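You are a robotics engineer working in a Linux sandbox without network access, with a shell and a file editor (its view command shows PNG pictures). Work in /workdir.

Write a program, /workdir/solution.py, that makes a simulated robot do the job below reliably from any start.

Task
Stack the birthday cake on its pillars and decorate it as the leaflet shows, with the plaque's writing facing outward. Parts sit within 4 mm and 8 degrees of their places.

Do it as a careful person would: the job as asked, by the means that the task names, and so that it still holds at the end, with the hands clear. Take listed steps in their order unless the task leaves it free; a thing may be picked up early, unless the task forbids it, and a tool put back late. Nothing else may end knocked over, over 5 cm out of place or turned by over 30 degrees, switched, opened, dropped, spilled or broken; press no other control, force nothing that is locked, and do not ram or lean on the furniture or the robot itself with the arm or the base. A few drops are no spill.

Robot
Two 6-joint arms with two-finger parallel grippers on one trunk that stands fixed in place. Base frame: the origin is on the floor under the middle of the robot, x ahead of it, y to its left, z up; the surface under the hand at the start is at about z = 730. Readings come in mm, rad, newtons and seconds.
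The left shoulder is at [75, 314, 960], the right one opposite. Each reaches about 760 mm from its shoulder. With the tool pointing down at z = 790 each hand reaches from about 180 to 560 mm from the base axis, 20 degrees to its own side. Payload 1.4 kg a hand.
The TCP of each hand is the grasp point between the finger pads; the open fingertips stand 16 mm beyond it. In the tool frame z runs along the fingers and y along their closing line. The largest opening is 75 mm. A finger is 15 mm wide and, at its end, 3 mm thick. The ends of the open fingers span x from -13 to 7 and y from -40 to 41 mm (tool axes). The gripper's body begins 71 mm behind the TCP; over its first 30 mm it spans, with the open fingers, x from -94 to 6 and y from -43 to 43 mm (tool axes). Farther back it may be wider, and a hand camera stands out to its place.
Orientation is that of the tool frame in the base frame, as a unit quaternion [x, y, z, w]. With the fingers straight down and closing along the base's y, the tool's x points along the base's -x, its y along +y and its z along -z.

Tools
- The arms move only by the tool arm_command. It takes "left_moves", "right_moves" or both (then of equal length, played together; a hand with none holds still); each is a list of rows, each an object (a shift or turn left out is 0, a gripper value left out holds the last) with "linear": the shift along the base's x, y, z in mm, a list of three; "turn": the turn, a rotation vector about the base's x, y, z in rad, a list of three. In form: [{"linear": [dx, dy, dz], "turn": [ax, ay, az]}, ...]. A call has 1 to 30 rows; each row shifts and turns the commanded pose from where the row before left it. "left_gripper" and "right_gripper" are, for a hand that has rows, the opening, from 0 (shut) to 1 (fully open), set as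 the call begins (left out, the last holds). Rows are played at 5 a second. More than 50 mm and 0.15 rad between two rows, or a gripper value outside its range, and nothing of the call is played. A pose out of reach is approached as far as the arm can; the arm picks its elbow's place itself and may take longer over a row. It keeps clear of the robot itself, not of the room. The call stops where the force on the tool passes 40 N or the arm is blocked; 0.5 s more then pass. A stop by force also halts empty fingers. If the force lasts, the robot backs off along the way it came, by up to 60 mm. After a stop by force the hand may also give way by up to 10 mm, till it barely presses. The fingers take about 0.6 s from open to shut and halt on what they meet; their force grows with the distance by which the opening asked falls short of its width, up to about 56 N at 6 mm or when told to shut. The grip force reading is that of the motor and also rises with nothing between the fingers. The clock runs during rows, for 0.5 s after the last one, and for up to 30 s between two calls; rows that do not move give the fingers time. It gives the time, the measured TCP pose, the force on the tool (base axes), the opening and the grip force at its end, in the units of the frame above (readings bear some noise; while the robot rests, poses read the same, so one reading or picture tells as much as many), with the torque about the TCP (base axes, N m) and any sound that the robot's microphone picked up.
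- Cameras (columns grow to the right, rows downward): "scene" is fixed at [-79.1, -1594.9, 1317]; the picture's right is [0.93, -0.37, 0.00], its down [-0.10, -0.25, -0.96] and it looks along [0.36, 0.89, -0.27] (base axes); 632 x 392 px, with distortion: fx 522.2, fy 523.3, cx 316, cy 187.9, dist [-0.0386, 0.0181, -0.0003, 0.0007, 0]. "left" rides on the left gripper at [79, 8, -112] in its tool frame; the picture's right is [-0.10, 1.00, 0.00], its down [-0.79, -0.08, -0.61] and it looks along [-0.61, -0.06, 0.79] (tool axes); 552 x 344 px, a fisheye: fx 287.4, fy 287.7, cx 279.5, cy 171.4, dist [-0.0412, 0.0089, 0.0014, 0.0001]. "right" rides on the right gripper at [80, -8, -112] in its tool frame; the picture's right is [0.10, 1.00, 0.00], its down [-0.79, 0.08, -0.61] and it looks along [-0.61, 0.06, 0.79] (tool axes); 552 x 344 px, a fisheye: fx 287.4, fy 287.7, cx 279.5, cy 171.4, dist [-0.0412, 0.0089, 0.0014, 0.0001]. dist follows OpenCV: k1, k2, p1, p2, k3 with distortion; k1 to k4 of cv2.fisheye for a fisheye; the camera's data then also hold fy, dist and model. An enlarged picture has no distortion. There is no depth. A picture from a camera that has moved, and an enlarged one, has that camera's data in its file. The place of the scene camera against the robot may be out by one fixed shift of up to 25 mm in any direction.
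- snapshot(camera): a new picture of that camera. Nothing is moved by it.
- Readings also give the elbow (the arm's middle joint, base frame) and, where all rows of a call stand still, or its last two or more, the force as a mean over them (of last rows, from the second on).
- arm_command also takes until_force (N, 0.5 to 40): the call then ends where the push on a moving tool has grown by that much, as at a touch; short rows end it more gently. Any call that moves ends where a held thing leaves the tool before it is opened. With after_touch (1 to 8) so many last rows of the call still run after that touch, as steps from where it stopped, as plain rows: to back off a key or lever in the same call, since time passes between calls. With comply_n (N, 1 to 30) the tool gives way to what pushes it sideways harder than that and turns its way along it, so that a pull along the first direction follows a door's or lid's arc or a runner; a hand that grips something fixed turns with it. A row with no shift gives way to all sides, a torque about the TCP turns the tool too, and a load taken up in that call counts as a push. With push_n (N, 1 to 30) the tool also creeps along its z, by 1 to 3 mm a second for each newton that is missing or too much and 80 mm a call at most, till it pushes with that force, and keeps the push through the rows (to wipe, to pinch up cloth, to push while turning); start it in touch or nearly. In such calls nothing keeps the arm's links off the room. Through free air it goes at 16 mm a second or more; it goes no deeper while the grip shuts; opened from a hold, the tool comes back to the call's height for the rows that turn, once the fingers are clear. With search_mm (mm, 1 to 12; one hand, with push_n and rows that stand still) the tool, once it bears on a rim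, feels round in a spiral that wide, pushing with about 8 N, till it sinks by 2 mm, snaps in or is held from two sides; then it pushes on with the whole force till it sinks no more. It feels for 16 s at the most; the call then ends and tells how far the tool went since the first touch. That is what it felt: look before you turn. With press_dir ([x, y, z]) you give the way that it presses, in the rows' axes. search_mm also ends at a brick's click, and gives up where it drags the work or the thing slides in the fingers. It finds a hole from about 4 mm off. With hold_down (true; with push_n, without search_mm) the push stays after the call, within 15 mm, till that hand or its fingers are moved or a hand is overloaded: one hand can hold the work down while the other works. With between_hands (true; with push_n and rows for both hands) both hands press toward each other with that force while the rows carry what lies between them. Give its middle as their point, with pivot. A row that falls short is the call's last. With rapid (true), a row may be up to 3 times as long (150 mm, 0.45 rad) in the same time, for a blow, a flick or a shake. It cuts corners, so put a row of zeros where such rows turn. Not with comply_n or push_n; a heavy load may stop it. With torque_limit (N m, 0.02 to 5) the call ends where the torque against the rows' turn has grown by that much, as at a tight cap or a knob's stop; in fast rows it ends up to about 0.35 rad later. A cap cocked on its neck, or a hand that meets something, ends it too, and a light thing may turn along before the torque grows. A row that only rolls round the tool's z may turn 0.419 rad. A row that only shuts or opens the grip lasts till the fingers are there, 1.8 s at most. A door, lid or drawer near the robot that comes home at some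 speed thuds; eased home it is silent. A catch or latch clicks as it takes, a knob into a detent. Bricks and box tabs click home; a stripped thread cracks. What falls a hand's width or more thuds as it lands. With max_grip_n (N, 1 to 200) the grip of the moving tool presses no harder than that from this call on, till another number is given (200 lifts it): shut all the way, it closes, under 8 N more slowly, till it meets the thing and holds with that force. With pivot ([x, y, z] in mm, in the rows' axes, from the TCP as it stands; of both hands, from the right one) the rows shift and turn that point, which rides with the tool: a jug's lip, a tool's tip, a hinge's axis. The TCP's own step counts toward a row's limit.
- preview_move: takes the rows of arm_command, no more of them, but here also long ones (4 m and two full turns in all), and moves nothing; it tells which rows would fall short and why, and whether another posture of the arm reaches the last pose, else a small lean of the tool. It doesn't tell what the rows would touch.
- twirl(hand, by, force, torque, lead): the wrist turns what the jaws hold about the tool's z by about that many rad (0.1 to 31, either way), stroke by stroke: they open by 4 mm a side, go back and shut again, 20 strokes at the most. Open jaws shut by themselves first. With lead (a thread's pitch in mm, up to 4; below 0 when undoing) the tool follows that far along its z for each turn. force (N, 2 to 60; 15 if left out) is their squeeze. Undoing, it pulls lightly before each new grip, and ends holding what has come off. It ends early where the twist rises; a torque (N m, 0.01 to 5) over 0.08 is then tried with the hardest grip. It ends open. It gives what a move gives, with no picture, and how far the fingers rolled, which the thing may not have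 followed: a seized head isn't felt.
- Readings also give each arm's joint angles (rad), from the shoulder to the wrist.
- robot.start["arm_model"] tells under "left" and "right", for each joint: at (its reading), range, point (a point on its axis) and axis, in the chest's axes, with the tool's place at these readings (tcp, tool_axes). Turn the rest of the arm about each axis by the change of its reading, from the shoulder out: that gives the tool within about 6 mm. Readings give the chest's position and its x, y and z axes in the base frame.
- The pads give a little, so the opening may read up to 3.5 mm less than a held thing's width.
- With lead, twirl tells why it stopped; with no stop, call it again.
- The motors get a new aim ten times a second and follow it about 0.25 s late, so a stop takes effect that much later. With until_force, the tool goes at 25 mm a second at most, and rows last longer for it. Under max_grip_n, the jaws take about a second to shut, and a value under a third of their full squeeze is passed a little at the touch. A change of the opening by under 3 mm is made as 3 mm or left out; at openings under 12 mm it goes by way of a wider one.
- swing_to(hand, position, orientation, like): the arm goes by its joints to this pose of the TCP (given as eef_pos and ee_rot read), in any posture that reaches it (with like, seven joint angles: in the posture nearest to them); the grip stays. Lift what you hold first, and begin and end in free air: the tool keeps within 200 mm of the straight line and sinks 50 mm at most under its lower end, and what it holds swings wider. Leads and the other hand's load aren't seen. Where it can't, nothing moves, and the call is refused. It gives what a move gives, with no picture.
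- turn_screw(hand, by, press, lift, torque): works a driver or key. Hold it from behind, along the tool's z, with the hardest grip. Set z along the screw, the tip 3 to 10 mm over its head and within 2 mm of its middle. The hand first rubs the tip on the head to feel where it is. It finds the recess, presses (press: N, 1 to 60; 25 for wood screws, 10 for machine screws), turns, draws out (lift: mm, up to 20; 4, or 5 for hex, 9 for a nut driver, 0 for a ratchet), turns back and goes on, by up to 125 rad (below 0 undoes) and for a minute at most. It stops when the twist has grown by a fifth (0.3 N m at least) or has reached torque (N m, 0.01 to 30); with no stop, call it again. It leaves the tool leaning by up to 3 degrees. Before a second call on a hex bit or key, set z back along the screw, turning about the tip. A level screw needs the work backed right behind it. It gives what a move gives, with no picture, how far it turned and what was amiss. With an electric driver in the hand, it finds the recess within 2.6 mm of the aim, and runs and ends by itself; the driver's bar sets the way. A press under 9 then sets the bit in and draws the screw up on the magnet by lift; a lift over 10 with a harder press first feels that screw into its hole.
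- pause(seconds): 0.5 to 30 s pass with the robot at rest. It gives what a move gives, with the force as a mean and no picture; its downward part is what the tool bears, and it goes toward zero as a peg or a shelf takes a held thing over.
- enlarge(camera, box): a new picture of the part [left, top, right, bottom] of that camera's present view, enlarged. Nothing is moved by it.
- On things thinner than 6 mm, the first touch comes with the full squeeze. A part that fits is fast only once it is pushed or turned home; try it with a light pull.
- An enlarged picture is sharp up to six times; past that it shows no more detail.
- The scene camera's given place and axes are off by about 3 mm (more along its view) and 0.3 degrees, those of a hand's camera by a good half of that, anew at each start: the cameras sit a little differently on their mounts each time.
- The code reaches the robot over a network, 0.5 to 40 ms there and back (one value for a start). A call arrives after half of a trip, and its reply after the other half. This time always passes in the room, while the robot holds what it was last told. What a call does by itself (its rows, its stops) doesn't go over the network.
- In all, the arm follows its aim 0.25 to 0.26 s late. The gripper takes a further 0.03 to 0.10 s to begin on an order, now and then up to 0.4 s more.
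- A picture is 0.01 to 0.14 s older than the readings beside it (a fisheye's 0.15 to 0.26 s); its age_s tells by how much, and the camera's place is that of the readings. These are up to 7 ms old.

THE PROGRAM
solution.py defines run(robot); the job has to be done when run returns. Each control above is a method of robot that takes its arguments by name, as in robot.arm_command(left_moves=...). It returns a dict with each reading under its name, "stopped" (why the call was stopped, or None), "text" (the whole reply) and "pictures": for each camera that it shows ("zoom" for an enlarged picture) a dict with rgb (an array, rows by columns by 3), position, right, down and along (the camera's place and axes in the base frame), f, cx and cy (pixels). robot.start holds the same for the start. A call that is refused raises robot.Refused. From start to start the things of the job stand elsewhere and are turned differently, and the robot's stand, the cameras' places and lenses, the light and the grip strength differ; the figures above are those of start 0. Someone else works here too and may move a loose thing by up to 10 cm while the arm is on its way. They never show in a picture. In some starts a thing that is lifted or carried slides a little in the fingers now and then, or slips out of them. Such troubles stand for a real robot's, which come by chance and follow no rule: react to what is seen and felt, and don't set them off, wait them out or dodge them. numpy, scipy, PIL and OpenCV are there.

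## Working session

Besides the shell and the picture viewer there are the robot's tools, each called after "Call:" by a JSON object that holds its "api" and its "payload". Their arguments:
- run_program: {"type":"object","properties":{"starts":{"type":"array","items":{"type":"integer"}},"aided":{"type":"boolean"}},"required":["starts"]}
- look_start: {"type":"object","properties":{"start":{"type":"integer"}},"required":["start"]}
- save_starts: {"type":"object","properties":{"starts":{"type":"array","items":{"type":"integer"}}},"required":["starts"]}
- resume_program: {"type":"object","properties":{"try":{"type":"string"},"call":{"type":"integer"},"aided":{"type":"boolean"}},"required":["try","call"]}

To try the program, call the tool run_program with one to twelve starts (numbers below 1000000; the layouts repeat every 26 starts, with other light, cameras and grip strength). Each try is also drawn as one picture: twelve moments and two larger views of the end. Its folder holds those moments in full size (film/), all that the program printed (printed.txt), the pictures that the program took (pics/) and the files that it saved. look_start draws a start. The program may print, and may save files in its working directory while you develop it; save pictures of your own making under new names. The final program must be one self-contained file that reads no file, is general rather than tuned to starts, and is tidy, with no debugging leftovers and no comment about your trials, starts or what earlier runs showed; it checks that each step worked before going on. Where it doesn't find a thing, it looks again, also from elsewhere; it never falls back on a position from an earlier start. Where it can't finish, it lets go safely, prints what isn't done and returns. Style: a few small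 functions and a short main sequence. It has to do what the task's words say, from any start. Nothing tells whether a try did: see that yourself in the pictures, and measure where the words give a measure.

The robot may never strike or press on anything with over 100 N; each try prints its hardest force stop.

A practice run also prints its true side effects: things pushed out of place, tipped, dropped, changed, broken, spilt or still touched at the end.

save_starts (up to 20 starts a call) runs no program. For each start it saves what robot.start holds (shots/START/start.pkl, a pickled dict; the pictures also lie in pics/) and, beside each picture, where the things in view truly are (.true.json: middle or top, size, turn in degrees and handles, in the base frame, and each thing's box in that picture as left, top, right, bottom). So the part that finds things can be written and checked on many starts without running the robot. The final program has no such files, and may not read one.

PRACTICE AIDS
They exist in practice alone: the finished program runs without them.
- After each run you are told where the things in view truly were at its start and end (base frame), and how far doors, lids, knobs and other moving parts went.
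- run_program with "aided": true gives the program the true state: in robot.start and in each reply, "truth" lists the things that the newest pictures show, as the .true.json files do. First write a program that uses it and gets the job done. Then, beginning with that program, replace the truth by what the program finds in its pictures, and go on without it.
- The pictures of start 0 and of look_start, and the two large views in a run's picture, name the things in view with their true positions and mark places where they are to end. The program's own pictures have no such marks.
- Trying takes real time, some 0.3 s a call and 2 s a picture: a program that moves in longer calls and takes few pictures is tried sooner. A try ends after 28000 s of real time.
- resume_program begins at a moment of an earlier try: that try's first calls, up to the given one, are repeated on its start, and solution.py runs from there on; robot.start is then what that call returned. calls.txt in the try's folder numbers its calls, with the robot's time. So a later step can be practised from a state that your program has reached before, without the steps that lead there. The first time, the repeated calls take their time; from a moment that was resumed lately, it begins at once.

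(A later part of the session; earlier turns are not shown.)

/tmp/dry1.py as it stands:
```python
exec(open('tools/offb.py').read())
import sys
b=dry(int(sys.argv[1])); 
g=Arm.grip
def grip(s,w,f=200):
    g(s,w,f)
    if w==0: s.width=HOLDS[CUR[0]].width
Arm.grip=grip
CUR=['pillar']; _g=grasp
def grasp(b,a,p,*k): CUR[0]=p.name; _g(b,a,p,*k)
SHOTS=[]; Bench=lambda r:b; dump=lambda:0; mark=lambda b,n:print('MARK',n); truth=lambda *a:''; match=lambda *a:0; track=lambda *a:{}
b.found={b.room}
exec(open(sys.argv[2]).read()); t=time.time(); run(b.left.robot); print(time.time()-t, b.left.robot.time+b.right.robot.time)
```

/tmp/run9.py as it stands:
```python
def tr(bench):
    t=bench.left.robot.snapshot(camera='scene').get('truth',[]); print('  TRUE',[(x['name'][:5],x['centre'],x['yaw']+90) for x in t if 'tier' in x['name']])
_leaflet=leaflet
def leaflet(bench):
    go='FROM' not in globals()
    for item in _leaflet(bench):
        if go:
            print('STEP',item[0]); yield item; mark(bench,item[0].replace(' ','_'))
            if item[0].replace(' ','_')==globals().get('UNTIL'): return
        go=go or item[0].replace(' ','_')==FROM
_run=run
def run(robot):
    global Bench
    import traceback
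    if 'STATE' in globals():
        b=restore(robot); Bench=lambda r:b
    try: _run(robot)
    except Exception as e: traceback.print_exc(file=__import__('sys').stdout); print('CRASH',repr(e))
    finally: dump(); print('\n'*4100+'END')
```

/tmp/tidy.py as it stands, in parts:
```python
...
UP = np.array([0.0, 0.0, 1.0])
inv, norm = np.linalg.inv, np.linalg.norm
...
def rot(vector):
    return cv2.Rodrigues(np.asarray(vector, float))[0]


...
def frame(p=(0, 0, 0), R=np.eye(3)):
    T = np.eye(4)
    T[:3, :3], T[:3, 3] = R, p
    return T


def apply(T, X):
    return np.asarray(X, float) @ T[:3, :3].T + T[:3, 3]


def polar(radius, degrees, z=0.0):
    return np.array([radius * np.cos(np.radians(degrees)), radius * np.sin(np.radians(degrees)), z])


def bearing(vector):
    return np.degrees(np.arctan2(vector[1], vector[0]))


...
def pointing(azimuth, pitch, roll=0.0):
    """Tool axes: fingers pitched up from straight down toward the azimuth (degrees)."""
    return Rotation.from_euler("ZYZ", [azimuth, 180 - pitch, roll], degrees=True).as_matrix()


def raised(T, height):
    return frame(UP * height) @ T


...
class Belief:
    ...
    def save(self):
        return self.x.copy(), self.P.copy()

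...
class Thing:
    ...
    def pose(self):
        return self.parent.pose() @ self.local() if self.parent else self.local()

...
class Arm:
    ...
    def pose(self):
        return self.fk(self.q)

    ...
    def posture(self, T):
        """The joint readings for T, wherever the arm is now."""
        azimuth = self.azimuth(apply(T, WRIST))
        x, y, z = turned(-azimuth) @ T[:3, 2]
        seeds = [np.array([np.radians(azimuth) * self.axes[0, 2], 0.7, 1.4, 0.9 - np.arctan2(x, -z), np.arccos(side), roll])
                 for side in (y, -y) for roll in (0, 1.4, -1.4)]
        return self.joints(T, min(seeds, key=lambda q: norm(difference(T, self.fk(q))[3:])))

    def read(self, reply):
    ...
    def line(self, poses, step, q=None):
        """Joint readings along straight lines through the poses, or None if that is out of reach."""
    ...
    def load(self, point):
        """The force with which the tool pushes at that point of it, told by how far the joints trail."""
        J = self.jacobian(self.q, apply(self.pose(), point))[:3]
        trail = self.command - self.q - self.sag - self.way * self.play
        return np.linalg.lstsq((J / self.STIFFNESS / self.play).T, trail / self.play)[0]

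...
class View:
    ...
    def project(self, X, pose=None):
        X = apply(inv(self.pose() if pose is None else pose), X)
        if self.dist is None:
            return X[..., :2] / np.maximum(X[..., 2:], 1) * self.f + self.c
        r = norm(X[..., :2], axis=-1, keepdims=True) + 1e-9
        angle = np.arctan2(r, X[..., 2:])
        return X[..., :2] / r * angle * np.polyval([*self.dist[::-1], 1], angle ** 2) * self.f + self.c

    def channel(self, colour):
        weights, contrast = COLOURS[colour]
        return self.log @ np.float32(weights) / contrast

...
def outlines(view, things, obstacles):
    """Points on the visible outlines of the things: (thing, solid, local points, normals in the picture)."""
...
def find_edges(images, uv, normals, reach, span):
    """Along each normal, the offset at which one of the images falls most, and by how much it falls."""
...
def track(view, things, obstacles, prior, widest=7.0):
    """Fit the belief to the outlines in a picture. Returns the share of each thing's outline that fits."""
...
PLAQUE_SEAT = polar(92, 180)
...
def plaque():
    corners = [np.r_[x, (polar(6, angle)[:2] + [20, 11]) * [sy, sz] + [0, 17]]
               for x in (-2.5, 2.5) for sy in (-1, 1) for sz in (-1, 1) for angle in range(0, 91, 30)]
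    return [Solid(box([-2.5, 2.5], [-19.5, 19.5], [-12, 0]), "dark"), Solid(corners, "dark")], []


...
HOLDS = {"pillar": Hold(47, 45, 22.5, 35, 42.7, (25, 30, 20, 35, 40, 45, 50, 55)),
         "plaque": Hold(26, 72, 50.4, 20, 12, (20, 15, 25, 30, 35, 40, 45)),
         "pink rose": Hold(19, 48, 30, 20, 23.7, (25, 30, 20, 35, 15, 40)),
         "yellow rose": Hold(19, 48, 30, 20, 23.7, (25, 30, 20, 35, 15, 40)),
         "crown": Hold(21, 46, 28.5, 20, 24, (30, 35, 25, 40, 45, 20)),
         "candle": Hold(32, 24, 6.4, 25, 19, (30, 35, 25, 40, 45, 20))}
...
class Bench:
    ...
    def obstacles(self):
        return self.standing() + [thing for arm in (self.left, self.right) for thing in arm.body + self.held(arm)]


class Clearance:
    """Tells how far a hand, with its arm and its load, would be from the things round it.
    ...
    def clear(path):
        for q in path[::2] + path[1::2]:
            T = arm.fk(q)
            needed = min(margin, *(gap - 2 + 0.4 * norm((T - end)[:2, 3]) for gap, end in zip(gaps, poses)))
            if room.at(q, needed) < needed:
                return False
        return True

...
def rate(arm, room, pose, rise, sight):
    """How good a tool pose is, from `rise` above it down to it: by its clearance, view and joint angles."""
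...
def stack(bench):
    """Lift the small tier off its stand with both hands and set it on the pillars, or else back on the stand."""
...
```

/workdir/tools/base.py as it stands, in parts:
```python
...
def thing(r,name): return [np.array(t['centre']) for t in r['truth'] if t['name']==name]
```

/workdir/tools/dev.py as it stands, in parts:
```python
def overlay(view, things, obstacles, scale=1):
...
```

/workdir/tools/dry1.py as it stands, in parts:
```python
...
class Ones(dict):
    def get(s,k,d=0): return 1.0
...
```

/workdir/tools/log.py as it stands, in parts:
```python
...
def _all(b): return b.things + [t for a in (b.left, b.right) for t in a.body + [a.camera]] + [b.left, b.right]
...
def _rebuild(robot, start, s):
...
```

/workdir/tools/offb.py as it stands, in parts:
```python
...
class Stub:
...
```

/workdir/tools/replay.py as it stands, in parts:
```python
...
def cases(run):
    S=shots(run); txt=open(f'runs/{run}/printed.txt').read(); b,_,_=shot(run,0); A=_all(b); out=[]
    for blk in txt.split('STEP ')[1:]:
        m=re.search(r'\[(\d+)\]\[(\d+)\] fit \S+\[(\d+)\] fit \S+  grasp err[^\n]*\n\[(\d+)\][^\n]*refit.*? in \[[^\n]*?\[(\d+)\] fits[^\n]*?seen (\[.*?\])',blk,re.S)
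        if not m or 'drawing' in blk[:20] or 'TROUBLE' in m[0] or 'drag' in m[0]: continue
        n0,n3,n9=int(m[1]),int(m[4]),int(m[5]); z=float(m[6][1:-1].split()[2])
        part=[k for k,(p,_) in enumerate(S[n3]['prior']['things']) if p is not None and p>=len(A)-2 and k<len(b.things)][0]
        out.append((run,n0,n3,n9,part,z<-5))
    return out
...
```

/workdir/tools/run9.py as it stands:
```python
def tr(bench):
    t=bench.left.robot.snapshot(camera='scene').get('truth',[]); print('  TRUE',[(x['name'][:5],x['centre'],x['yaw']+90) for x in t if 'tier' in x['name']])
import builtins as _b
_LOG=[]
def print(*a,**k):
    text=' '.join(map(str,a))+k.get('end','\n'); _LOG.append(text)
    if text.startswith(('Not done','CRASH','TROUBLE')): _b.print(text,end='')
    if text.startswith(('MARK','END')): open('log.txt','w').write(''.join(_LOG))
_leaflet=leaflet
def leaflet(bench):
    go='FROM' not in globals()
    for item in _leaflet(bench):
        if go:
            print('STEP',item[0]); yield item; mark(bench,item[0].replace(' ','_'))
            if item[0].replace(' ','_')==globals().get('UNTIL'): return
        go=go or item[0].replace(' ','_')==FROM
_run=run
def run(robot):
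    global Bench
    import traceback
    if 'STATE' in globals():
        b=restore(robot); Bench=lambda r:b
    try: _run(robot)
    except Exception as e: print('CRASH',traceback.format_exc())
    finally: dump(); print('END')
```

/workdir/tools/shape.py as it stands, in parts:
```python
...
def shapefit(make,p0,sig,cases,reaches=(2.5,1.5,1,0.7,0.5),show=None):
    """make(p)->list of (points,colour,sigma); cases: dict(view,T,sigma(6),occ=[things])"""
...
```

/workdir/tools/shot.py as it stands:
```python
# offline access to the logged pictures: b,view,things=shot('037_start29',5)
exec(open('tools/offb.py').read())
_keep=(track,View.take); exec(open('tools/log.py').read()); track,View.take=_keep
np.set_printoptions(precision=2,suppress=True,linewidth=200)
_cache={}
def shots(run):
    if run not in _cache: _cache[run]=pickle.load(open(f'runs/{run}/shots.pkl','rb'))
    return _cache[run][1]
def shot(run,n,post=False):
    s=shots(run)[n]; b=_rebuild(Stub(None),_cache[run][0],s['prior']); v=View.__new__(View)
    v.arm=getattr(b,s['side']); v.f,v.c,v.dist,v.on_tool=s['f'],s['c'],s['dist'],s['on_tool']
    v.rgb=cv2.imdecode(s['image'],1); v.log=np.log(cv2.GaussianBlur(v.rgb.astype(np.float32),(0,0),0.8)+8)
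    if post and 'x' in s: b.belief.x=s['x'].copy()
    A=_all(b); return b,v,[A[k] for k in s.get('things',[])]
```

View /tmp/m1.png

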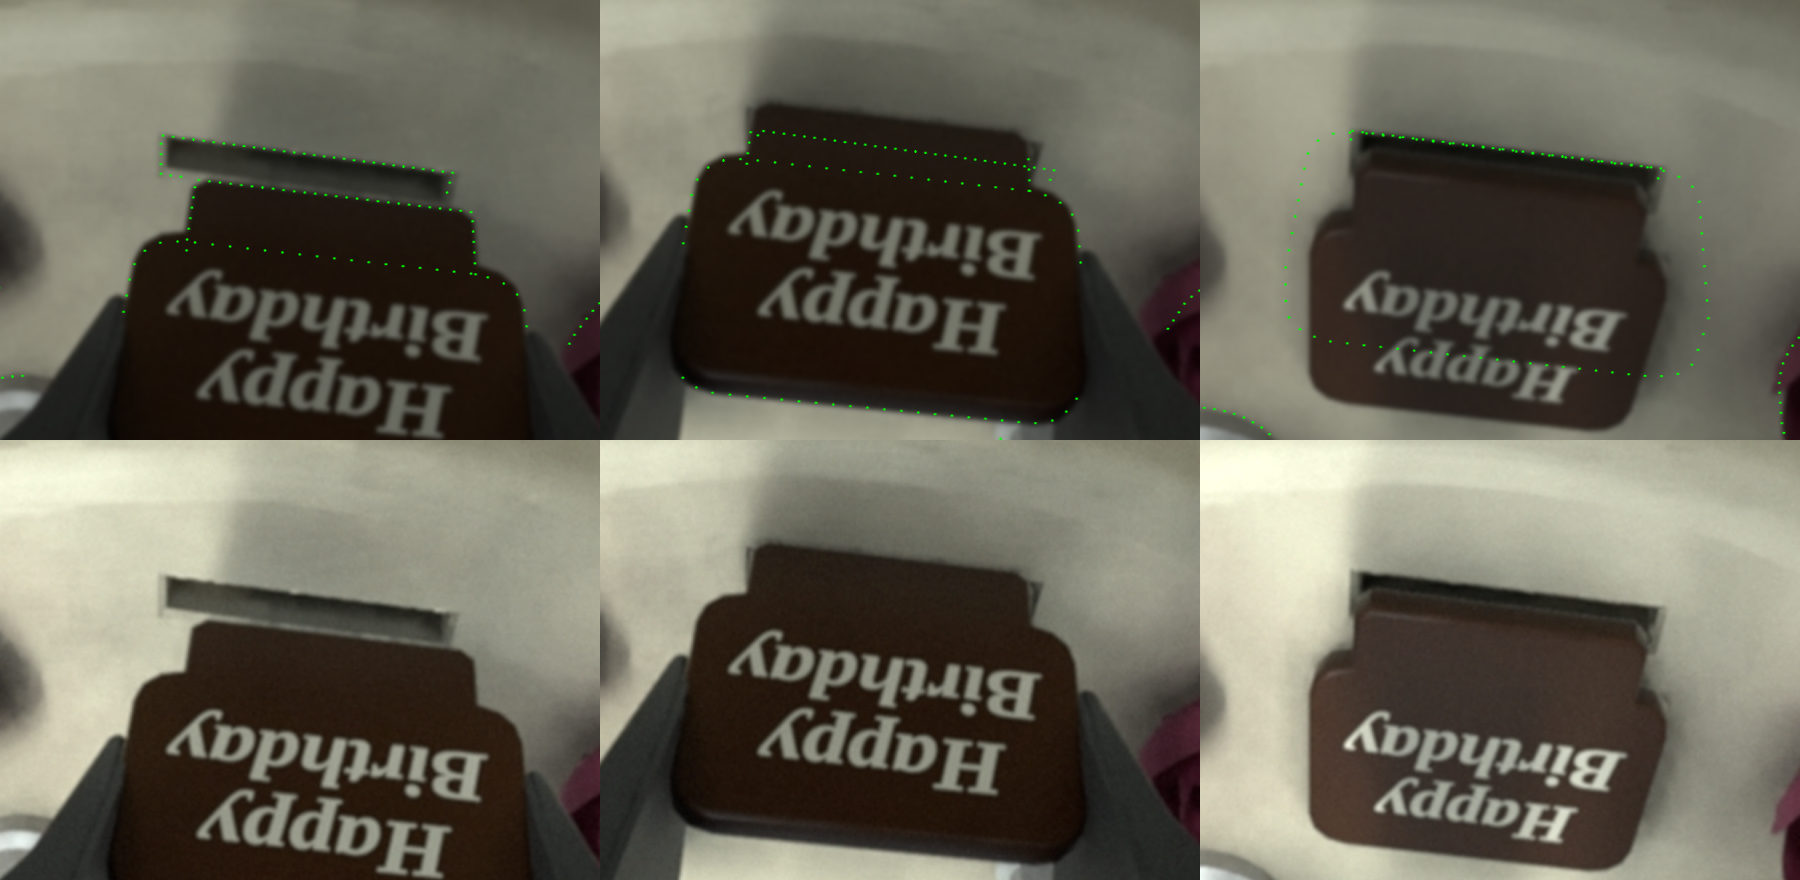

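```bash
cd /workdir && cp -r src /tmp/src_backup8; cat tools/dry1.py; echo ------; cat tools/offb.py; ls tools; ls shots | tr '\n' ' '; python3 - <<'E'
import json,glob
f=sorted(glob.glob('shots/0/**/*.true.json',recursive=True)); print(f)
for x in f:
    d=json.load(open(x))
    for t in (d if isinstance(d,list) else d.get('things',d)):
        if 'plaque' in str(t): print(t)
E
```

```text
exec(open('tools/offb.py').read())
import sys
exec(open('src/9_main.py').read())
b=dry(int(sys.argv[1])); 
g=Arm.grip
def grip(s,w,f=200):
    g(s,w,f)
    if w==0: s.width=HOLDS[CUR[0]].width
Arm.grip=grip
CUR=['pillar']; _g=grasp
def grasp(b,a,p,*k): CUR[0]=p.name; _g(b,a,p,*k)
class Ones(dict):
    def get(s,k,d=0): return 1.0
SHOTS=[]; Bench=lambda r:b; dump=lambda:0; mark=lambda b,n:0; match=lambda *a:0; track=lambda *a:Ones(); refit=lambda *a:0
b.found={b.room}; check_writing=lambda b:0
exec(open('tools/run9.py').read()); t=time.time(); run(b.left.robot); print(time.time()-t, b.left.robot.time+b.right.robot.time)
------
import pickle,time,sys,glob,json
exec(''.join(open(f).read() for f in sorted(glob.glob('src/[1-8]_*.py'))+['tools/dev.py']))
sys.path.insert(0,'tools'); from mont import mont
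np.set_printoptions(precision=2,suppress=True,linewidth=200)
class Stub:
    Refused=KeyError
    def __init__(s,start): s.start=start
    def swing_to(s,**k): return s.start
def layout(s):
    """bench with the true layout"""
    d=pickle.load(open(f'shots/{s}/start.pkl','rb')); b=Bench(Stub(d)); th={}
    for c in ('scene','right','left'):
        for t in json.load(open(f'shots/{s}/pics/000_{c}.true.json'))['things']: th[t['name']]=t
    def put(thing,name,z,local=(0,0,0)):
        t=th[name]; R=rot(UP*np.radians(t['yaw']+90)); thing.put(None,frame(np.r_[t['centre'][:2],z]-R@local,R),[0]*6); b.found.add(thing)
    put(b.cake,'large cake tier',820); put(b.stand,'small cake tier',785); put(b.tray,'gold crown',761.5,(0,-52,0))
    return b

class Fake:
    """ideal robot for dry runs"""
    Refused=KeyError
    def __init__(s,start): s.start=start; s.time=0; s.calls=0
    def swing_to(s,**k): raise KeyError
    def snapshot(s,**k): return {}
    enlarge=pause=snapshot
def dry(s):
    """bench whose arms go exactly where they are told"""
    global look,recognise,View,drive,confirm
    b=layout(s); b.log=[]
    def send(arm,commands,**o):
        for c in commands:
            b.log.append((arm,np.array(c)))
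        arm.command=arm.q=np.array(commands[-1]); arm.robot.time+=len(commands)*0.2+0.5
        g=o.get(arm.side+'_gripper')
        if g is not None:
            arm.width=75*g; arm.body[0].base,arm.body[1].base=frame([0,arm.width/2,0]),frame([0,-arm.width/2,0])
    def drive(plans,**o):
        for arm,c in plans.items(): send(arm,c,**o)
    for a in (b.left,b.right): a.play=np.full(6,1e-9); a.robot=Fake(a.robot.start); a.STIFFNESS=np.full(6,1e12)
    look=lambda bench,arm,things,*a,**k:{t:1.0 for t in things}
    View=lambda *a,**k:None
    truth={t:t.pose() for t in (b.cake,b.stand,b.tray,b.block)}
    def recognise(bench,view,root,*a,**k):
        if root not in seen: root.put(None,truth[root],[0]*6); seen.add(root)
        return True
    seen=set(); confirm=lambda *a:True
    return b

def decorate(b):
    seats=PILLAR_SEATS+[PLAQUE_SEAT]
    for t,s in zip(b.pillars+[b.plaque],seats): t.put(b.cake,frame(s),[0]*6)
    for c in ('pink','yellow'):
        for t,s in zip([t for t in b.things if t.name==c+' rose'],ROSE_SEATS[c]): t.put(b.cake,frame(s),[0]*6)
ba.py
base.py
brief.sh
calib.py
dev.py
dry1.py
errm.py
hy.py
kin.py
last.sh
log.py
mont.py
off.py
offb.py
plot.py
raw.py
replay.py
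res.py
run8.py
run9.py
shape.py
shot.py
t_cake.py
tab.py
vis.py
0 1 10 11 12 13 14 15 16 17 18 19 2 20 21 22 23 24 25 3 4 5 6 7 8 9 ['shots/0/pics/000_left.true.json', 'shots/0/pics/000_right.true.json', 'shots/0/pics/000_scene.true.json']
```

```bash
cd /workdir && export OMP_NUM_THREADS=1; python3 - <<'E'
import json,glob
n=0
for x in sorted(glob.glob('shots/*/pics/*.true.json')):
    d=json.load(open(x))
    for t in d['things']:
        if 'plaque' in t['name'] or 'pillar' in t['name']:
            n+=1
            if n<4: print(x,t)
print(n)
E
cat > /tmp/a.py <<'E'
exec(open('tools/shot.py').read())
def at(run,name):
    m=pickle.load(open(f'runs/{run}/marks.pkl','rb'))[name]; return _rebuild(Stub(None),m['start'],m)
for run in sorted(glob.glob('runs/04[3-9]_*')):
    try: b=at(run[5:],'finding_the_things')
    except Exception as e: continue
    print(run, 'block',b.block.pose()[:2,3].round(),round(bearing(b.block.pose()[:3,0])),'stand',b.stand.pose()[:2,3].round(),'cake',b.cake.pose()[:2,3].round(),'off R',np.degrees(b.belief.x[b.right.offset]).round(1),b.belief.x[b.right.shift].round())
print(b.right.range, b.left.range)
E
python3 /tmp/a.py
```

```text
0
runs/044_start57 block [ 480. -450.] 0 stand [ 520. -270.] cake [616. -65.] off R [ 0.2 -0.3  1.  -0.9  0.2 -2.1] [0. 0. 0.]
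runs/044_start70 block [ 480. -450.] 0 stand [ 520. -270.] cake [478. -62.] off R [ 0.  -1.3  1.3 -2.4 -0.3 -1.4] [ 0. -0.  0.]
runs/044_start76 block [ 480. -450.] 0 stand [ 520. -270.] cake [649. -57.] off R [ 0.  -0.4  1.  -0.4 -0.4 -2.5] [-0.  0. -0.]
runs/044_start8 block [ 480. -450.] 0 stand [ 520. -270.] cake [606. -60.] off R [-0.5 -0.5  0.8 -0.6 -2.4 -0.3] [ 0.  0. -0.]
runs/045_start78 block [ 480. -450.] 0 stand [ 520. -270.] cake [607. -71.] off R [-0.1 -0.6  1.1 -1.7 -1.  -2.1] [-0. -0.  0.]
runs/045_start79 block [ 480. -450.] 0 stand [ 520. -270.] cake [527. -32.] off R [ 0.3  1.  -0.   3.5  0.4 -1.8] [ 0.  0. -0.]
runs/045_start80 block [ 480. -450.] 0 stand [ 520. -270.] cake [616. -20.] off R [-0.7 -1.4  2.1 -2.3 -3.  -0.6] [-0. -0. -0.]
runs/045_start81 block [ 480. -450.] 0 stand [ 520. -270.] cake [661. -68.] off R [-0.3 -1.4  1.5 -2.7 -2.  -3.9] [-0. -0. -0.]
runs/046_start79 block [ 487. -487.] 0 stand [ 442. -279.] cake [588. -23.] off R [-0.  -0.6  0.4  5.1  0.5 -2.1] [22.  4. -6.]
runs/046_start82 block [ 379. -371.] -7 stand [ 547. -298.] cake [601. -41.] off R [ 0.  -0.5 -0.1 -2.3  0.4  0.8] [-11.   0.  -3.]
runs/046_start84 block [ 406. -471.] 11 stand [ 499. -296.] cake [615. -30.] off R [-0.  -0.8  0.4  4.3 -0.8 -0.5] [18. -1. -8.]
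runs/046_start85 block [ 375. -420.] 2 stand [ 548. -286.] cake [563. -25.] off R [ 0.  -0.5  0.3  4.   0.  -1.1] [17.  2. -5.]
runs/046_start87 block [ 459. -490.] -12 stand [ 533. -285.] cake [585. -36.] off R [-0.  -0.7  0.2  1.2 -1.2  1.3] [ 4. -4. -7.]
runs/046_start88 block [ 368. -403.] 37 stand [ 593. -281.] cake [577. -28.] off R [-0.  -0.4  0.1  0.1 -1.4 -1.9] [ 0. -3. -3.]
runs/048_start101 block [ 420. -366.] 14 stand [ 590. -240.] cake [567.  30.] off R [-0.  -0.7  0.1  0.5 -1.3 -4.9] [ 1. -0. -6.]
runs/048_start92 block [ 403. -460.] -9 stand [ 464. -285.] cake [598. -15.] off R [ 0.  -0.7  0.1  0.2 -0.3  0.5] [-0. -1. -5.]
runs/048_start93 block [ 453. -480.] 17 stand [ 523. -300.] cake [601. -35.] off R [-0.  -1.1 -0.1 -2.5 -0.8 -1.4] [-14.  -2.  -7.]
runs/048_start94 block [ 360. -443.] 33 stand [ 575. -295.] cake [631. -31.] off R [-0.  -0.9 -0.1 -3.8  1.  -1.6] [-19.   3.  -5.]
runs/048_start97 block [ 410. -432.] 5 stand [ 575. -274.] cake [612. -21.] off R [-0.  -1.   0.2  2.2 -0.2 -1.9] [ 8.  1. -8.]
runs/048_start99 block [ 545. -454.] 3 stand [ 555. -232.] cake [608.  29.] off R [-0.  -0.8  0.2  2.  -0.6  0.9] [ 7. -2. -6.]
runs/049_start100 block [ 598. -423.] -9 stand [ 505. -246.] cake [646.  24.] off R [-0.  -0.9 -0.3 -4.8  0.4  0.9] [-25.  -0.  -6.]
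runs/049_start103 block [ 611. -433.] 17 stand [ 596. -254.] cake [600.   6.] off R [-0.  -0.8  0.1  0.8  0.1 -0.8] [ 2.  1. -7.]
runs/049_start105 block [ 486. -487.] 0 stand [ 441. -279.] cake [588. -23.] off R [-0.  -0.8  0.4  5.1  0.4 -2. ] [22.  4. -8.]
runs/049_start108 block [ 379. -371.] -7 stand [ 548. -296.] cake [598. -42.] off R [ 0.  -0.8 -0.1 -2.1  0.4  0.3] [-11.   0.  -4.]
runs/049_start90 block [ 471. -478.] -24 stand [ 555. -287.] cake [625. -31.] off R [ 0.  -0.7  0.2  2.  -0.1 -0. ] [ 8. -0. -6.]
runs/049_start95 block [ 496. -493.] 18 stand [ 525. -292.] cake [581. -40.] off R [-0.  -1.   0.1  0.9  0.5  0.4] [ 2.  1. -8.]
[[-2.58  3.02]
 [-1.54  2.06]
 [ 0.03  3.05]
 [-1.54  1.54]
 [ 0.03  3.11]
 [-2.06  2.06]] [[-2.58  3.02]
 [-1.54  2.06]
 [ 0.03  3.05]
 [-1.54  1.54]
 [ 0.03  3.11]
 [-2.06  2.06]]
```

```bash
cd /workdir && export OMP_NUM_THREADS=1; cat >> tools/shot.py <<'E'
def at(run,name):
    m=pickle.load(open(f'runs/{run}/marks.pkl','rb'))[name]; return _rebuild(Stub(None),m['start'],m)
E
cat > /tmp/a.py <<'E'
exec(open('tools/shot.py').read())
b=at('049_start100','the_small_tier'); arm=b.right; thing=b.tier; point=np.array([5,0,1.])
print(b.cake.pose()[:3,3],thing.pose()[:3,3],arm.q)
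goal=b.cake.pose()[:2,3]+[205,-68]
way = lambda: (np.r_[goal, 0] - thing.pose()[:3, 3]) * [1, 1, 0]
def stride():
    step = way() * min(1, 60 / norm(way()))
    radial = (thing.pose()[:3, 3] + step - b.cake.pose()[:3, 3]) * [1, 1, 0]
    return step + radial * max(0, 215 / norm(radial) - 1)
def pose(gap, pitch, skew):
    away = bearing(-stride()) + skew
    return frame(thing.pose()[:3, 3] + polar(50.5 + gap, away, -3), pointing(away, pitch)) @ frame(-point)
print(way(),stride())
for pitch in (10,20,30,45):
  for skew in (-24,0,24,36):
    ends = pose(14, pitch, skew), frame(way()) @ pose(0, pitch, skew)
    print(pitch,skew,[arm.posture(raised(T,h)) for T in ends for h in (30,0)])
b=at('049_start100','yellow_rose_4'); arm=b.right; part=b.plaque; hold=HOLDS['plaque']
place=b.cake.pose()@frame(PLAQUE_SEAT)
for pitch in range(10,56,5):
  for rise in (37,55):
    print(pitch,rise,[(round(rate(arm,Clearance(b,arm,72,but=[part]),frame(T[:3,3]+UP*26,pointing(bearing(T[:3,0]),pitch)),rise,T[:3,3]+UP*4),1), arm.posture(frame(T[:3,3]+UP*(26+rise),pointing(bearing(T[:3,0]),pitch)))) for T in (part.pose(),place)])
E
python3 /tmp/a.py
```

```text
[307.21 -59.98 820.14] [ 508.33 -253.2   843.69] [-0.49  0.08  1.71  1.37  1.55 -0.03]
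[  3.87 125.22  -0.  ] [ 1.85 59.97  0.  ]
10 -24 [array([-0.06,  0.72,  1.26,  1.32,  1.7 ,  1.91]), array([-0.06,  0.75,  1.33,  1.22,  1.7 ,  1.91]), None, None]
10 0 [array([-0.08,  0.86,  1.01,  1.35,  1.72,  1.47]), array([-0.08,  0.88,  1.1 ,  1.25,  1.72,  1.47]), None, array([0.21, 0.98, 0.91, 1.39, 1.71, 1.76])]
10 24 [array([-0.06,  1.06,  0.65,  1.45,  1.7 ,  1.06]), array([-0.06,  1.05,  0.79,  1.32,  1.7 ,  1.06]), None, None]
10 36 [None, array([-0.04,  1.17,  0.56,  1.41,  1.68,  0.87]), None, None]
20 -24 [None, array([-0.  ,  0.84,  1.19,  1.38,  1.85,  1.99]), None, None]
20 0 [array([-0.01,  0.87,  1.  ,  1.38,  1.89,  1.54]), array([-0.01,  0.89,  1.09,  1.27,  1.89,  1.54]), None, None]
20 24 [array([-0.01,  0.94,  0.88,  1.28,  1.86,  1.1 ]), array([-0.01,  0.94,  0.99,  1.17,  1.86,  1.1 ]), None, array([0.27, 1.12, 0.64, 1.43, 1.89, 1.39])]
20 36 [array([0.  , 0.97, 0.82, 1.25, 1.83, 0.9 ]), array([0.  , 0.98, 0.93, 1.13, 1.83, 0.9 ]), None, array([0.27, 1.15, 0.59, 1.38, 1.87, 1.17])]
30 -24 [None, None, None, None]
30 0 [array([0.05, 0.9 , 0.97, 1.43, 2.06, 1.61]), array([0.05, 0.91, 1.06, 1.32, 2.06, 1.61]), None, None]
30 24 [array([0.05, 0.86, 1.05, 1.15, 2.04, 1.14]), array([0.05, 0.88, 1.13, 1.05, 2.04, 1.14]), None, array([0.33, 1.11, 0.7 , 1.41, 2.06, 1.45])]
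30 36 [array([0.06, 0.84, 1.08, 1.03, 1.99, 0.91]), array([0.06, 0.86, 1.16, 0.93, 1.99, 0.91]), array([0.33, 1.06, 0.67, 1.36, 2.05, 1.21]), array([0.33, 1.05, 0.8 , 1.24, 2.05, 1.21])]
45 -24 [None, None, None, None]
45 0 [None, array([0.14, 1.01, 0.95, 1.45, 2.31, 1.76]), None, None]
45 24 [array([0.14, 0.79, 1.23, 0.98, 2.3 , 1.17]), array([0.14, 0.83, 1.29, 0.89, 2.3 , 1.17]), None, array([0.41, 1.14, 0.69, 1.44, 2.33, 1.55])]
45 36 [array([0.13, 0.73, 1.36, 0.74, 2.23, 0.9 ]), array([0.13, 0.77, 1.42, 0.64, 2.23, 0.9 ]), array([0.41, 0.97, 0.9 , 1.19, 2.31, 1.26]), array([0.41, 0.99, 0.98, 1.09, 2.31, 1.26])]
10 37 [(-inf, None), (np.float64(-62.2), array([0.84, 0.36, 1.78, 0.97, 1.66, 0.69]))]
10 55 [(-inf, None), (np.float64(-85.4), array([0.84, 0.34, 1.73, 1.04, 1.66, 0.69]))]
15 37 [(-inf, None), (np.float64(-80.1), array([0.87, 0.31, 1.85, 0.89, 1.72, 0.71]))]
15 55 [(-inf, None), (np.float64(-85.8), array([0.87, 0.29, 1.81, 0.96, 1.72, 0.71]))]
20 37 [(np.float64(1.8), array([-0.18,  1.21,  0.5 ,  1.19,  1.54, -0.05])), (np.float64(-85.8), array([0.9 , 0.26, 1.93, 0.81, 1.79, 0.73]))]
20 55 [(-inf, None), (np.float64(-86.4), array([0.9 , 0.23, 1.88, 0.88, 1.79, 0.73]))]
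25 37 [(np.float64(9.5), array([-0.18,  1.02,  0.88,  0.9 ,  1.54, -0.05])), (np.float64(-85.1), array([0.93, 0.21, 2.  , 0.73, 1.86, 0.74]))]
25 55 [(np.float64(8.2), array([-0.18,  1.01,  0.82,  0.97,  1.54, -0.05])), (np.float64(-85.6), array([0.93, 0.19, 1.95, 0.81, 1.86, 0.74]))]
30 37 [(np.float64(11.9), array([-0.18,  0.91,  1.11,  0.7 ,  1.55, -0.05])), (np.float64(-95.9), array([0.97, 0.17, 2.06, 0.65, 1.94, 0.75]))]
30 55 [(np.float64(11.9), array([-0.18,  0.9 ,  1.06,  0.76,  1.55, -0.05])), (np.float64(-95.9), array([0.97, 0.14, 2.02, 0.73, 1.94, 0.75]))]
35 37 [(np.float64(11.9), array([-0.18,  0.83,  1.29,  0.51,  1.55, -0.05])), (np.float64(-149.1), array([1.  , 0.14, 2.13, 0.57, 2.01, 0.76]))]
35 55 [(np.float64(11.9), array([-0.18,  0.81,  1.25,  0.57,  1.55, -0.05])), (np.float64(-149.1), array([1.  , 0.11, 2.08, 0.65, 2.01, 0.76]))]
40 37 [(np.float64(11.9), array([-0.18,  0.77,  1.44,  0.33,  1.55, -0.05])), (np.float64(-190.5), array([1.04, 0.11, 2.19, 0.49, 2.09, 0.77]))]
40 55 [(np.float64(11.9), array([-0.18,  0.74,  1.41,  0.39,  1.55, -0.05])), (np.float64(-190.5), array([1.04, 0.08, 2.15, 0.56, 2.09, 0.77]))]
45 37 [(np.float64(11.9), array([-0.18,  0.72,  1.57,  0.16,  1.55, -0.05])), (np.float64(-193.6), array([1.07, 0.09, 2.26, 0.4 , 2.17, 0.77]))]
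45 55 [(np.float64(11.9), array([-0.18,  0.69,  1.55,  0.22,  1.55, -0.05])), (np.float64(-193.6), array([1.07, 0.05, 2.21, 0.47, 2.17, 0.77]))]
50 37 [(np.float64(11.9), array([-0.18,  0.69,  1.69, -0.01,  1.55, -0.05])), (np.float64(-196.8), array([1.11, 0.07, 2.32, 0.3 , 2.25, 0.76]))]
50 55 [(np.float64(11.9), array([-0.18,  0.65,  1.67,  0.05,  1.55, -0.05])), (np.float64(-196.8), array([1.11, 0.03, 2.28, 0.38, 2.25, 0.76]))]
55 37 [(np.float64(11.8), array([-0.18,  0.67,  1.79, -0.18,  1.55, -0.05])), (np.float64(-196.8), array([1.15, 0.07, 2.38, 0.19, 2.34, 0.74]))]
55 55 [(np.float64(11.8), array([-0.18,  0.63,  1.77, -0.12,  1.55, -0.05])), (np.float64(-196.8), array([1.15, 0.02, 2.34, 0.27, 2.34, 0.74]))]
```

```bash
cd /workdir && export OMP_NUM_THREADS=1; cat > /tmp/a.py <<'E'
exec(open('tools/shot.py').read())
b=at('049_start100','the_plaque'); arm=b.right; part=b.plaque; hold=HOLDS['plaque']
print(b.cake.pose()[:3,3])
for dx in (0,30,60,85):
  place=frame([dx,0,0])@b.cake.pose()@frame(PLAQUE_SEAT)
  old=b.cake.base; b.cake.base=frame([dx,0,0])@old
  room=Clearance(b,arm,72,but=[part])
  print(dx,[(pitch,round(float(rate(arm,room,frame(place[:3,3]+UP*26,pointing(bearing(place[:3,0]),pitch)),55,place[:3,3]+UP*4)),1)) for pitch in range(10,56,5)])
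  b.cake.base=old
E
python3 /tmp/a.py; cat tools/shape.py | head -60
```

```text
[350.65 -26.69 820.28]
0 [(10, 9.8), (15, 11.0), (20, -0.6), (25, -44.1), (30, -95.9), (35, -149.1), (40, -190.5), (45, -193.6), (50, -196.8), (55, -196.8)]
30 [(10, 9.8), (15, 11.1), (20, 4.5), (25, -38.0), (30, -92.8), (35, -132.1), (40, -168.2), (45, -193.4), (50, -196.7), (55, -195.6)]
60 [(10, 9.9), (15, 11.2), (20, 11.0), (25, 2.8), (30, -17.7), (35, -57.7), (40, -92.6), (45, -113.9), (50, -120.8), (55, -122.3)]
85 [(10, 10.0), (15, 11.2), (20, 11.1), (25, 11.0), (30, 10.8), (35, 5.4), (40, -1.3), (45, -13.7), (50, -20.7), (55, -22.1)]
from scipy.optimize import least_squares
def sdist(uv,pts):
    h=uv[cv2.convexHull(np.float32(uv),returnPoints=False).ravel()]; e=np.roll(h,-1,0)-h; L=norm(e,axis=1); k=L>1e-3; n=(e@[[0,-1],[1,0]])[k]/L[k,None]
    return ((pts[:,None]-h[k])*n).sum(-1).max(1)
def shapefit(make,p0,sig,cases,reaches=(2.5,1.5,1,0.7,0.5),show=None):
    """make(p)->list of (points,colour,sigma); cases: dict(view,T,sigma(6),occ=[things])"""
    p=np.array(p0,float); X=[np.zeros(6) for c in cases]; sig=np.array(sig,float)
    pose=lambda c,x:c['T']@frame(x[:3],rot(x[3:]))
    for reach in reaches:
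        sol=[Solid(*a) for a in make(p)]; obs=[]
        for c,x in zip(cases,X):
            v=c['view']; t=Thing(Belief(),'t',sol); t.base=pose(c,x); o=[]; c['thing']=t
            for th,s,pts,n in outlines(v,[t]+c.get('occ',[])):
                if th is not t or sol.index(s) in c.get('skip',()): continue
                W=apply(t.pose(),pts); uv=v.project(W); sc=v.f[0]/norm(W-v.pose()[:3,3],axis=1); r=(reach+s.sigma)*sc+1
                off,fall=find_edges(v.channel(s.colour),uv,n,r,np.maximum(1.2,r/12)); k=fall>0.25
                if k.sum()>2: o.append((sol.index(s),(uv+off[:,None]*n)[k],np.hypot(sc[k]*s.sigma*0.6,0.3)))
            obs.append(o)
        def res_case(i,P,x):
            c=cases[i]; T=pose(c,x); cp=c['view'].pose()
            return np.concatenate([sdist(c['view'].project(apply(T,P[j][0]),cp),e)/s for j,e,s in obs[i]]+[3*x/np.array(c['sigma'])])
        for it in range(3):
            P=make(p); Ps=[make(p+np.eye(len(p))[k]*0.02) for k in range(len(p))]; n=len(p); N=n+6*len(cases); A=np.zeros((N,N)); b=np.zeros(N)
            for i,x in enumerate(X):
                r=res_case(i,P,x); J=np.zeros((len(r),N)); d=np.r_[[.02]*3,[2e-4]*3]
                for k in range(n): J[:,k]=(res_case(i,Ps[k],x)-r)/0.02
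                for k in range(6): J[:,n+6*i+k]=(res_case(i,P,x+np.eye(6)[k]*d[k])-r)/d[k]
                w=1/(1+(r/(1+2*reach))**2); w[-6:]=1; A+=J.T*w@J; b-=J.T@(w*r)
            A[:n,:n]+=np.diag(9/sig**2); b[:n]-=9*(p-p0)/sig**2; dx=np.linalg.solve(A,b); p+=dx[:n]; X=[x+dx[n+6*i:n+6*i+6] for i,x in enumerate(X)]
    sol=[Solid(*a) for a in make(p)]
    for c,x in zip(cases,X): c['thing'].solids=sol; c['thing'].base=pose(c,x); c['x']=x
    print('fit',p.round(2),'\n sd',(3*np.sqrt(np.diag(inv(A))[:len(p)])).round(2))
    return p
def quicklathe(profile,centre=(0,0,0),n=24):
    a=np.linspace(0,2*np.pi,n,endpoint=False); return np.concatenate([np.c_[r*np.cos(a),r*np.sin(a),z+0*a]+centre for z,r in profile])
```

```bash
cd /workdir && export OMP_NUM_THREADS=1; cat > /tmp/a.py <<'E'
exec(open('tools/shot.py').read())
# rectify the fallen plaque onto the plane of its upper face
b,v,th=shot('049_start103',116,True)
T=b.cake.pose(); s=14
ims=[]
for z in (5.0,):
    ys,xs=np.meshgrid(np.arange(32,-32,-1/s),np.arange(-100,-36,1/s)[::-1])
    uv=v.project(apply(T,np.stack([xs,ys,np.full_like(xs,z)],-1))).astype(np.float32)
    im=cv2.remap(np.clip(v.rgb[...,::-1]*2.2,0,255).astype(np.uint8),uv[...,0],uv[...,1],cv2.INTER_CUBIC)
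    for k in range(0,64,4):
        cv2.line(im,(k*s,0),(k*s,8),(0,0,255)); cv2.line(im,(0,k*s),(8,k*s),(0,0,255))
    ims.append(im)
# held plaque, on its front face
b,v,th=shot('049_start103',114,True); T=b.plaque.pose()
ys,zs=np.meshgrid(np.arange(32,-32,-1/s),np.arange(42,-22,-1/s))
uv=v.project(apply(T,np.stack([np.full_like(ys,-2.5),ys,zs],-1))).astype(np.float32)
im=cv2.remap(np.clip(v.rgb[...,::-1]*2.2,0,255).astype(np.uint8),uv[...,0],uv[...,1],cv2.INTER_CUBIC)
for z in (34,0,-12): cv2.line(im,(0,(42-z)*s),(64*s,(42-z)*s),(0,0,255))
for y in (-26,-19.5,19.5,26): cv2.line(im,(int((32-y)*s),0),(int((32-y)*s),64*s),(0,0,255))
ims.append(im); print(apply(inv(T),v.pose()[:3,3]))
cv2.imwrite('/tmp/m1.png',np.hstack(ims))
E
python3 /tmp/a.py
```

```text
[-109.33  -10.26  106.18]
```

View /tmp/m1.png

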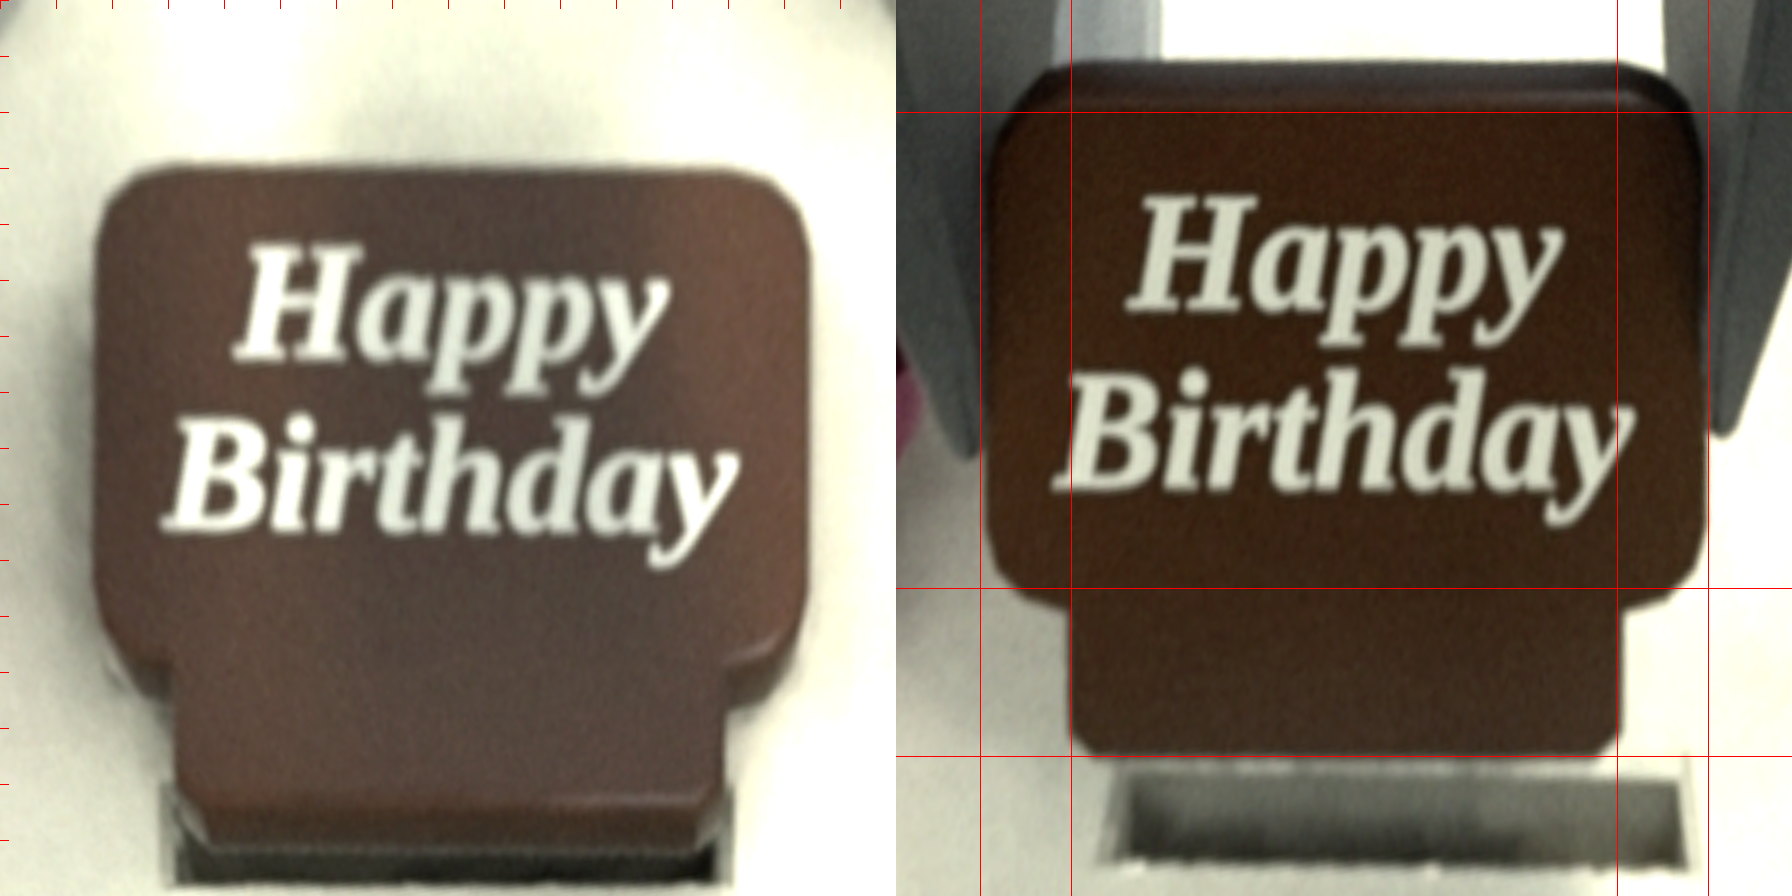

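```bash
cd /workdir && export OMP_NUM_THREADS=1; python3 - <<'E'
s=open('tools/shape.py').read()
s=s.replace("outlines(v,[t]+c.get('occ',[]))","outlines(v,[t],[t]+c.get('occ',[]))").replace("find_edges(v.channel(s.colour)","find_edges([v.channel(s.colours[0])]")
open('tools/shape.py','w').write(s)
E
cat > /tmp/pl.py <<'E'
exec(open('tools/shot.py').read()); exec(open('tools/shape.py').read())
import re
cases=[]
for run in ['048_start92','048_start93','048_start94','048_start101','049_start90','049_start95','049_start105','049_start108','049_start103']:
    txt=open(f'runs/{run}/log.txt').read(); txt=txt[txt.index('STEP the plaque\n'):txt.index('MARK the_plaque ')]
    ns=sorted(set(map(int,re.findall(r'\[(\d+)\]',txt))))
    for n in ns[1:]:
        b,v,th=shot(run,n); p=b.plaque
        if p.parent is b.right:
            b,v,th=shot(run,n,True); p=b.plaque
            if apply(p.pose(),-12*UP)[2]<b.cake.pose()[2,3]+3 or shots(run)[n]['fits'].get(_all(b).index(p),0)<0.6: continue
            cases.append(dict(view=v,T=p.pose(),sigma=[6,3,6,.1,.2,.1],occ=b.right.body,kind='held',run=run,n=n)); continue
        track(v,[t for t in th if t is not p],b.obstacles(),b.belief.save())
        if p.parent is b.block: cases.append(dict(view=v,T=b.block.pose()@frame([-28,30,0]),sigma=[2,2,1.5,.02,.04,.04],occ=b.right.body+[b.block],kind='block',run=run,n=n))
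        elif run=='049_start103':
            T=b.cake.pose()@frame([-84,-0.3,2],rot([0,np.pi/2,0]))
            for k in range(3): cases.append(dict(view=v,T=T,sigma=[1,6,10,.1,.01,.01],occ=b.right.body,kind='fallen',run=run,n=n,skip=(0,)))
        else: cases.append(dict(view=v,T=b.cake.pose()@frame(PLAQUE_SEAT),sigma=[2,2,1.5,.02,.08,.04],occ=b.right.body+[b.cake],kind='cake',run=run,n=n,skip=(0,)))
    _cache.clear()
def make(p):
    t,e,w,h,r,tw,L,c,z0=p
    body=[np.r_[sx*(t-dx),(polar(r-dr,a)[:2]+[w-r,h/2-r])*[sy,sz]+[0,h/2+z0]] for sx in(-1,1) for dx,dr in((0,e),(e,0)) for sy in(-1,1) for sz in(-1,1) for a in range(0,91,30)]
    tab=[(sx*(t-dx),sy*(y-dr),z+z0+dr) for sx in(-1,1) for dx,dr in((0,e),(e,0)) for sy in(-1,1) for y,z in((tw,2),(tw,-L+c),(tw-c,-L))]
    return [(np.array(tab),'dark',.3),(np.array(body),'dark',.3)]
print(collections.Counter(c['kind'] for c in cases))
for name,p0,sig in(('free',[2,.6,26,36,7,20,10,2,0],[1,.5,1,2,2,1,2,1,3]),):
    p=shapefit(make,p0,sig,cases,reaches=(2.5,1.5,1,.7))
    for kind in('block','cake','fallen','held'):
        X=np.array([c['x'] for c in cases if c['kind']==kind])*[1,1,1,57,57,57]; print(kind,X.mean(0),X.std(0))
ims=[]
for c in [c for c in cases if c['run'] in('049_start103','049_start90')]:
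    v=c['view']; im=overlay(v,[c['thing']],[c['thing']]+c['occ'],2); x,y=np.int32(v.project(apply(c['thing'].pose(),12*UP))*2)
    im=cv2.copyMakeBorder(im,300,300,300,300,0); ims.append(im[y+300-200:y+300+200,x+300-240:x+300+240])
ims=(ims+[0*ims[0]]*12)[:12]
cv2.imwrite('/tmp/m1.png',np.vstack([np.hstack(ims[k:k+4]) for k in(0,4,8)]))
E
time python3 /tmp/pl.py
```

```text
Counter({'block': 18, 'held': 14, 'cake': 8, 'fallen': 3})
fit [ 3.26  1.92 25.85 38.2   6.74 19.79  9.87  1.37 -1.39] 
 sd [0.35 0.29 0.09 0.36 0.15 0.1  0.2  0.24 0.52]
block [-0.58  0.01  0.37 -0.2   0.3  -0.07] [0.3  0.14 0.34 0.17 0.42 0.13]
cake [-0.06 -0.35 -0.76  0.4   0.21  0.11] [0.37 0.39 0.41 0.1  0.77 0.23]
fallen [ 0.47  0.28  1.77  0.25  0.47 -0.  ] [0. 0. 0. 0. 0. 0.]
held [-0.59  0.09 -1.28  0.85 -1.76  0.49] [2.   0.37 2.96 1.33 3.77 0.83]
real	1m6.280s
user	0m56.732s
sys	0m2.697s
```

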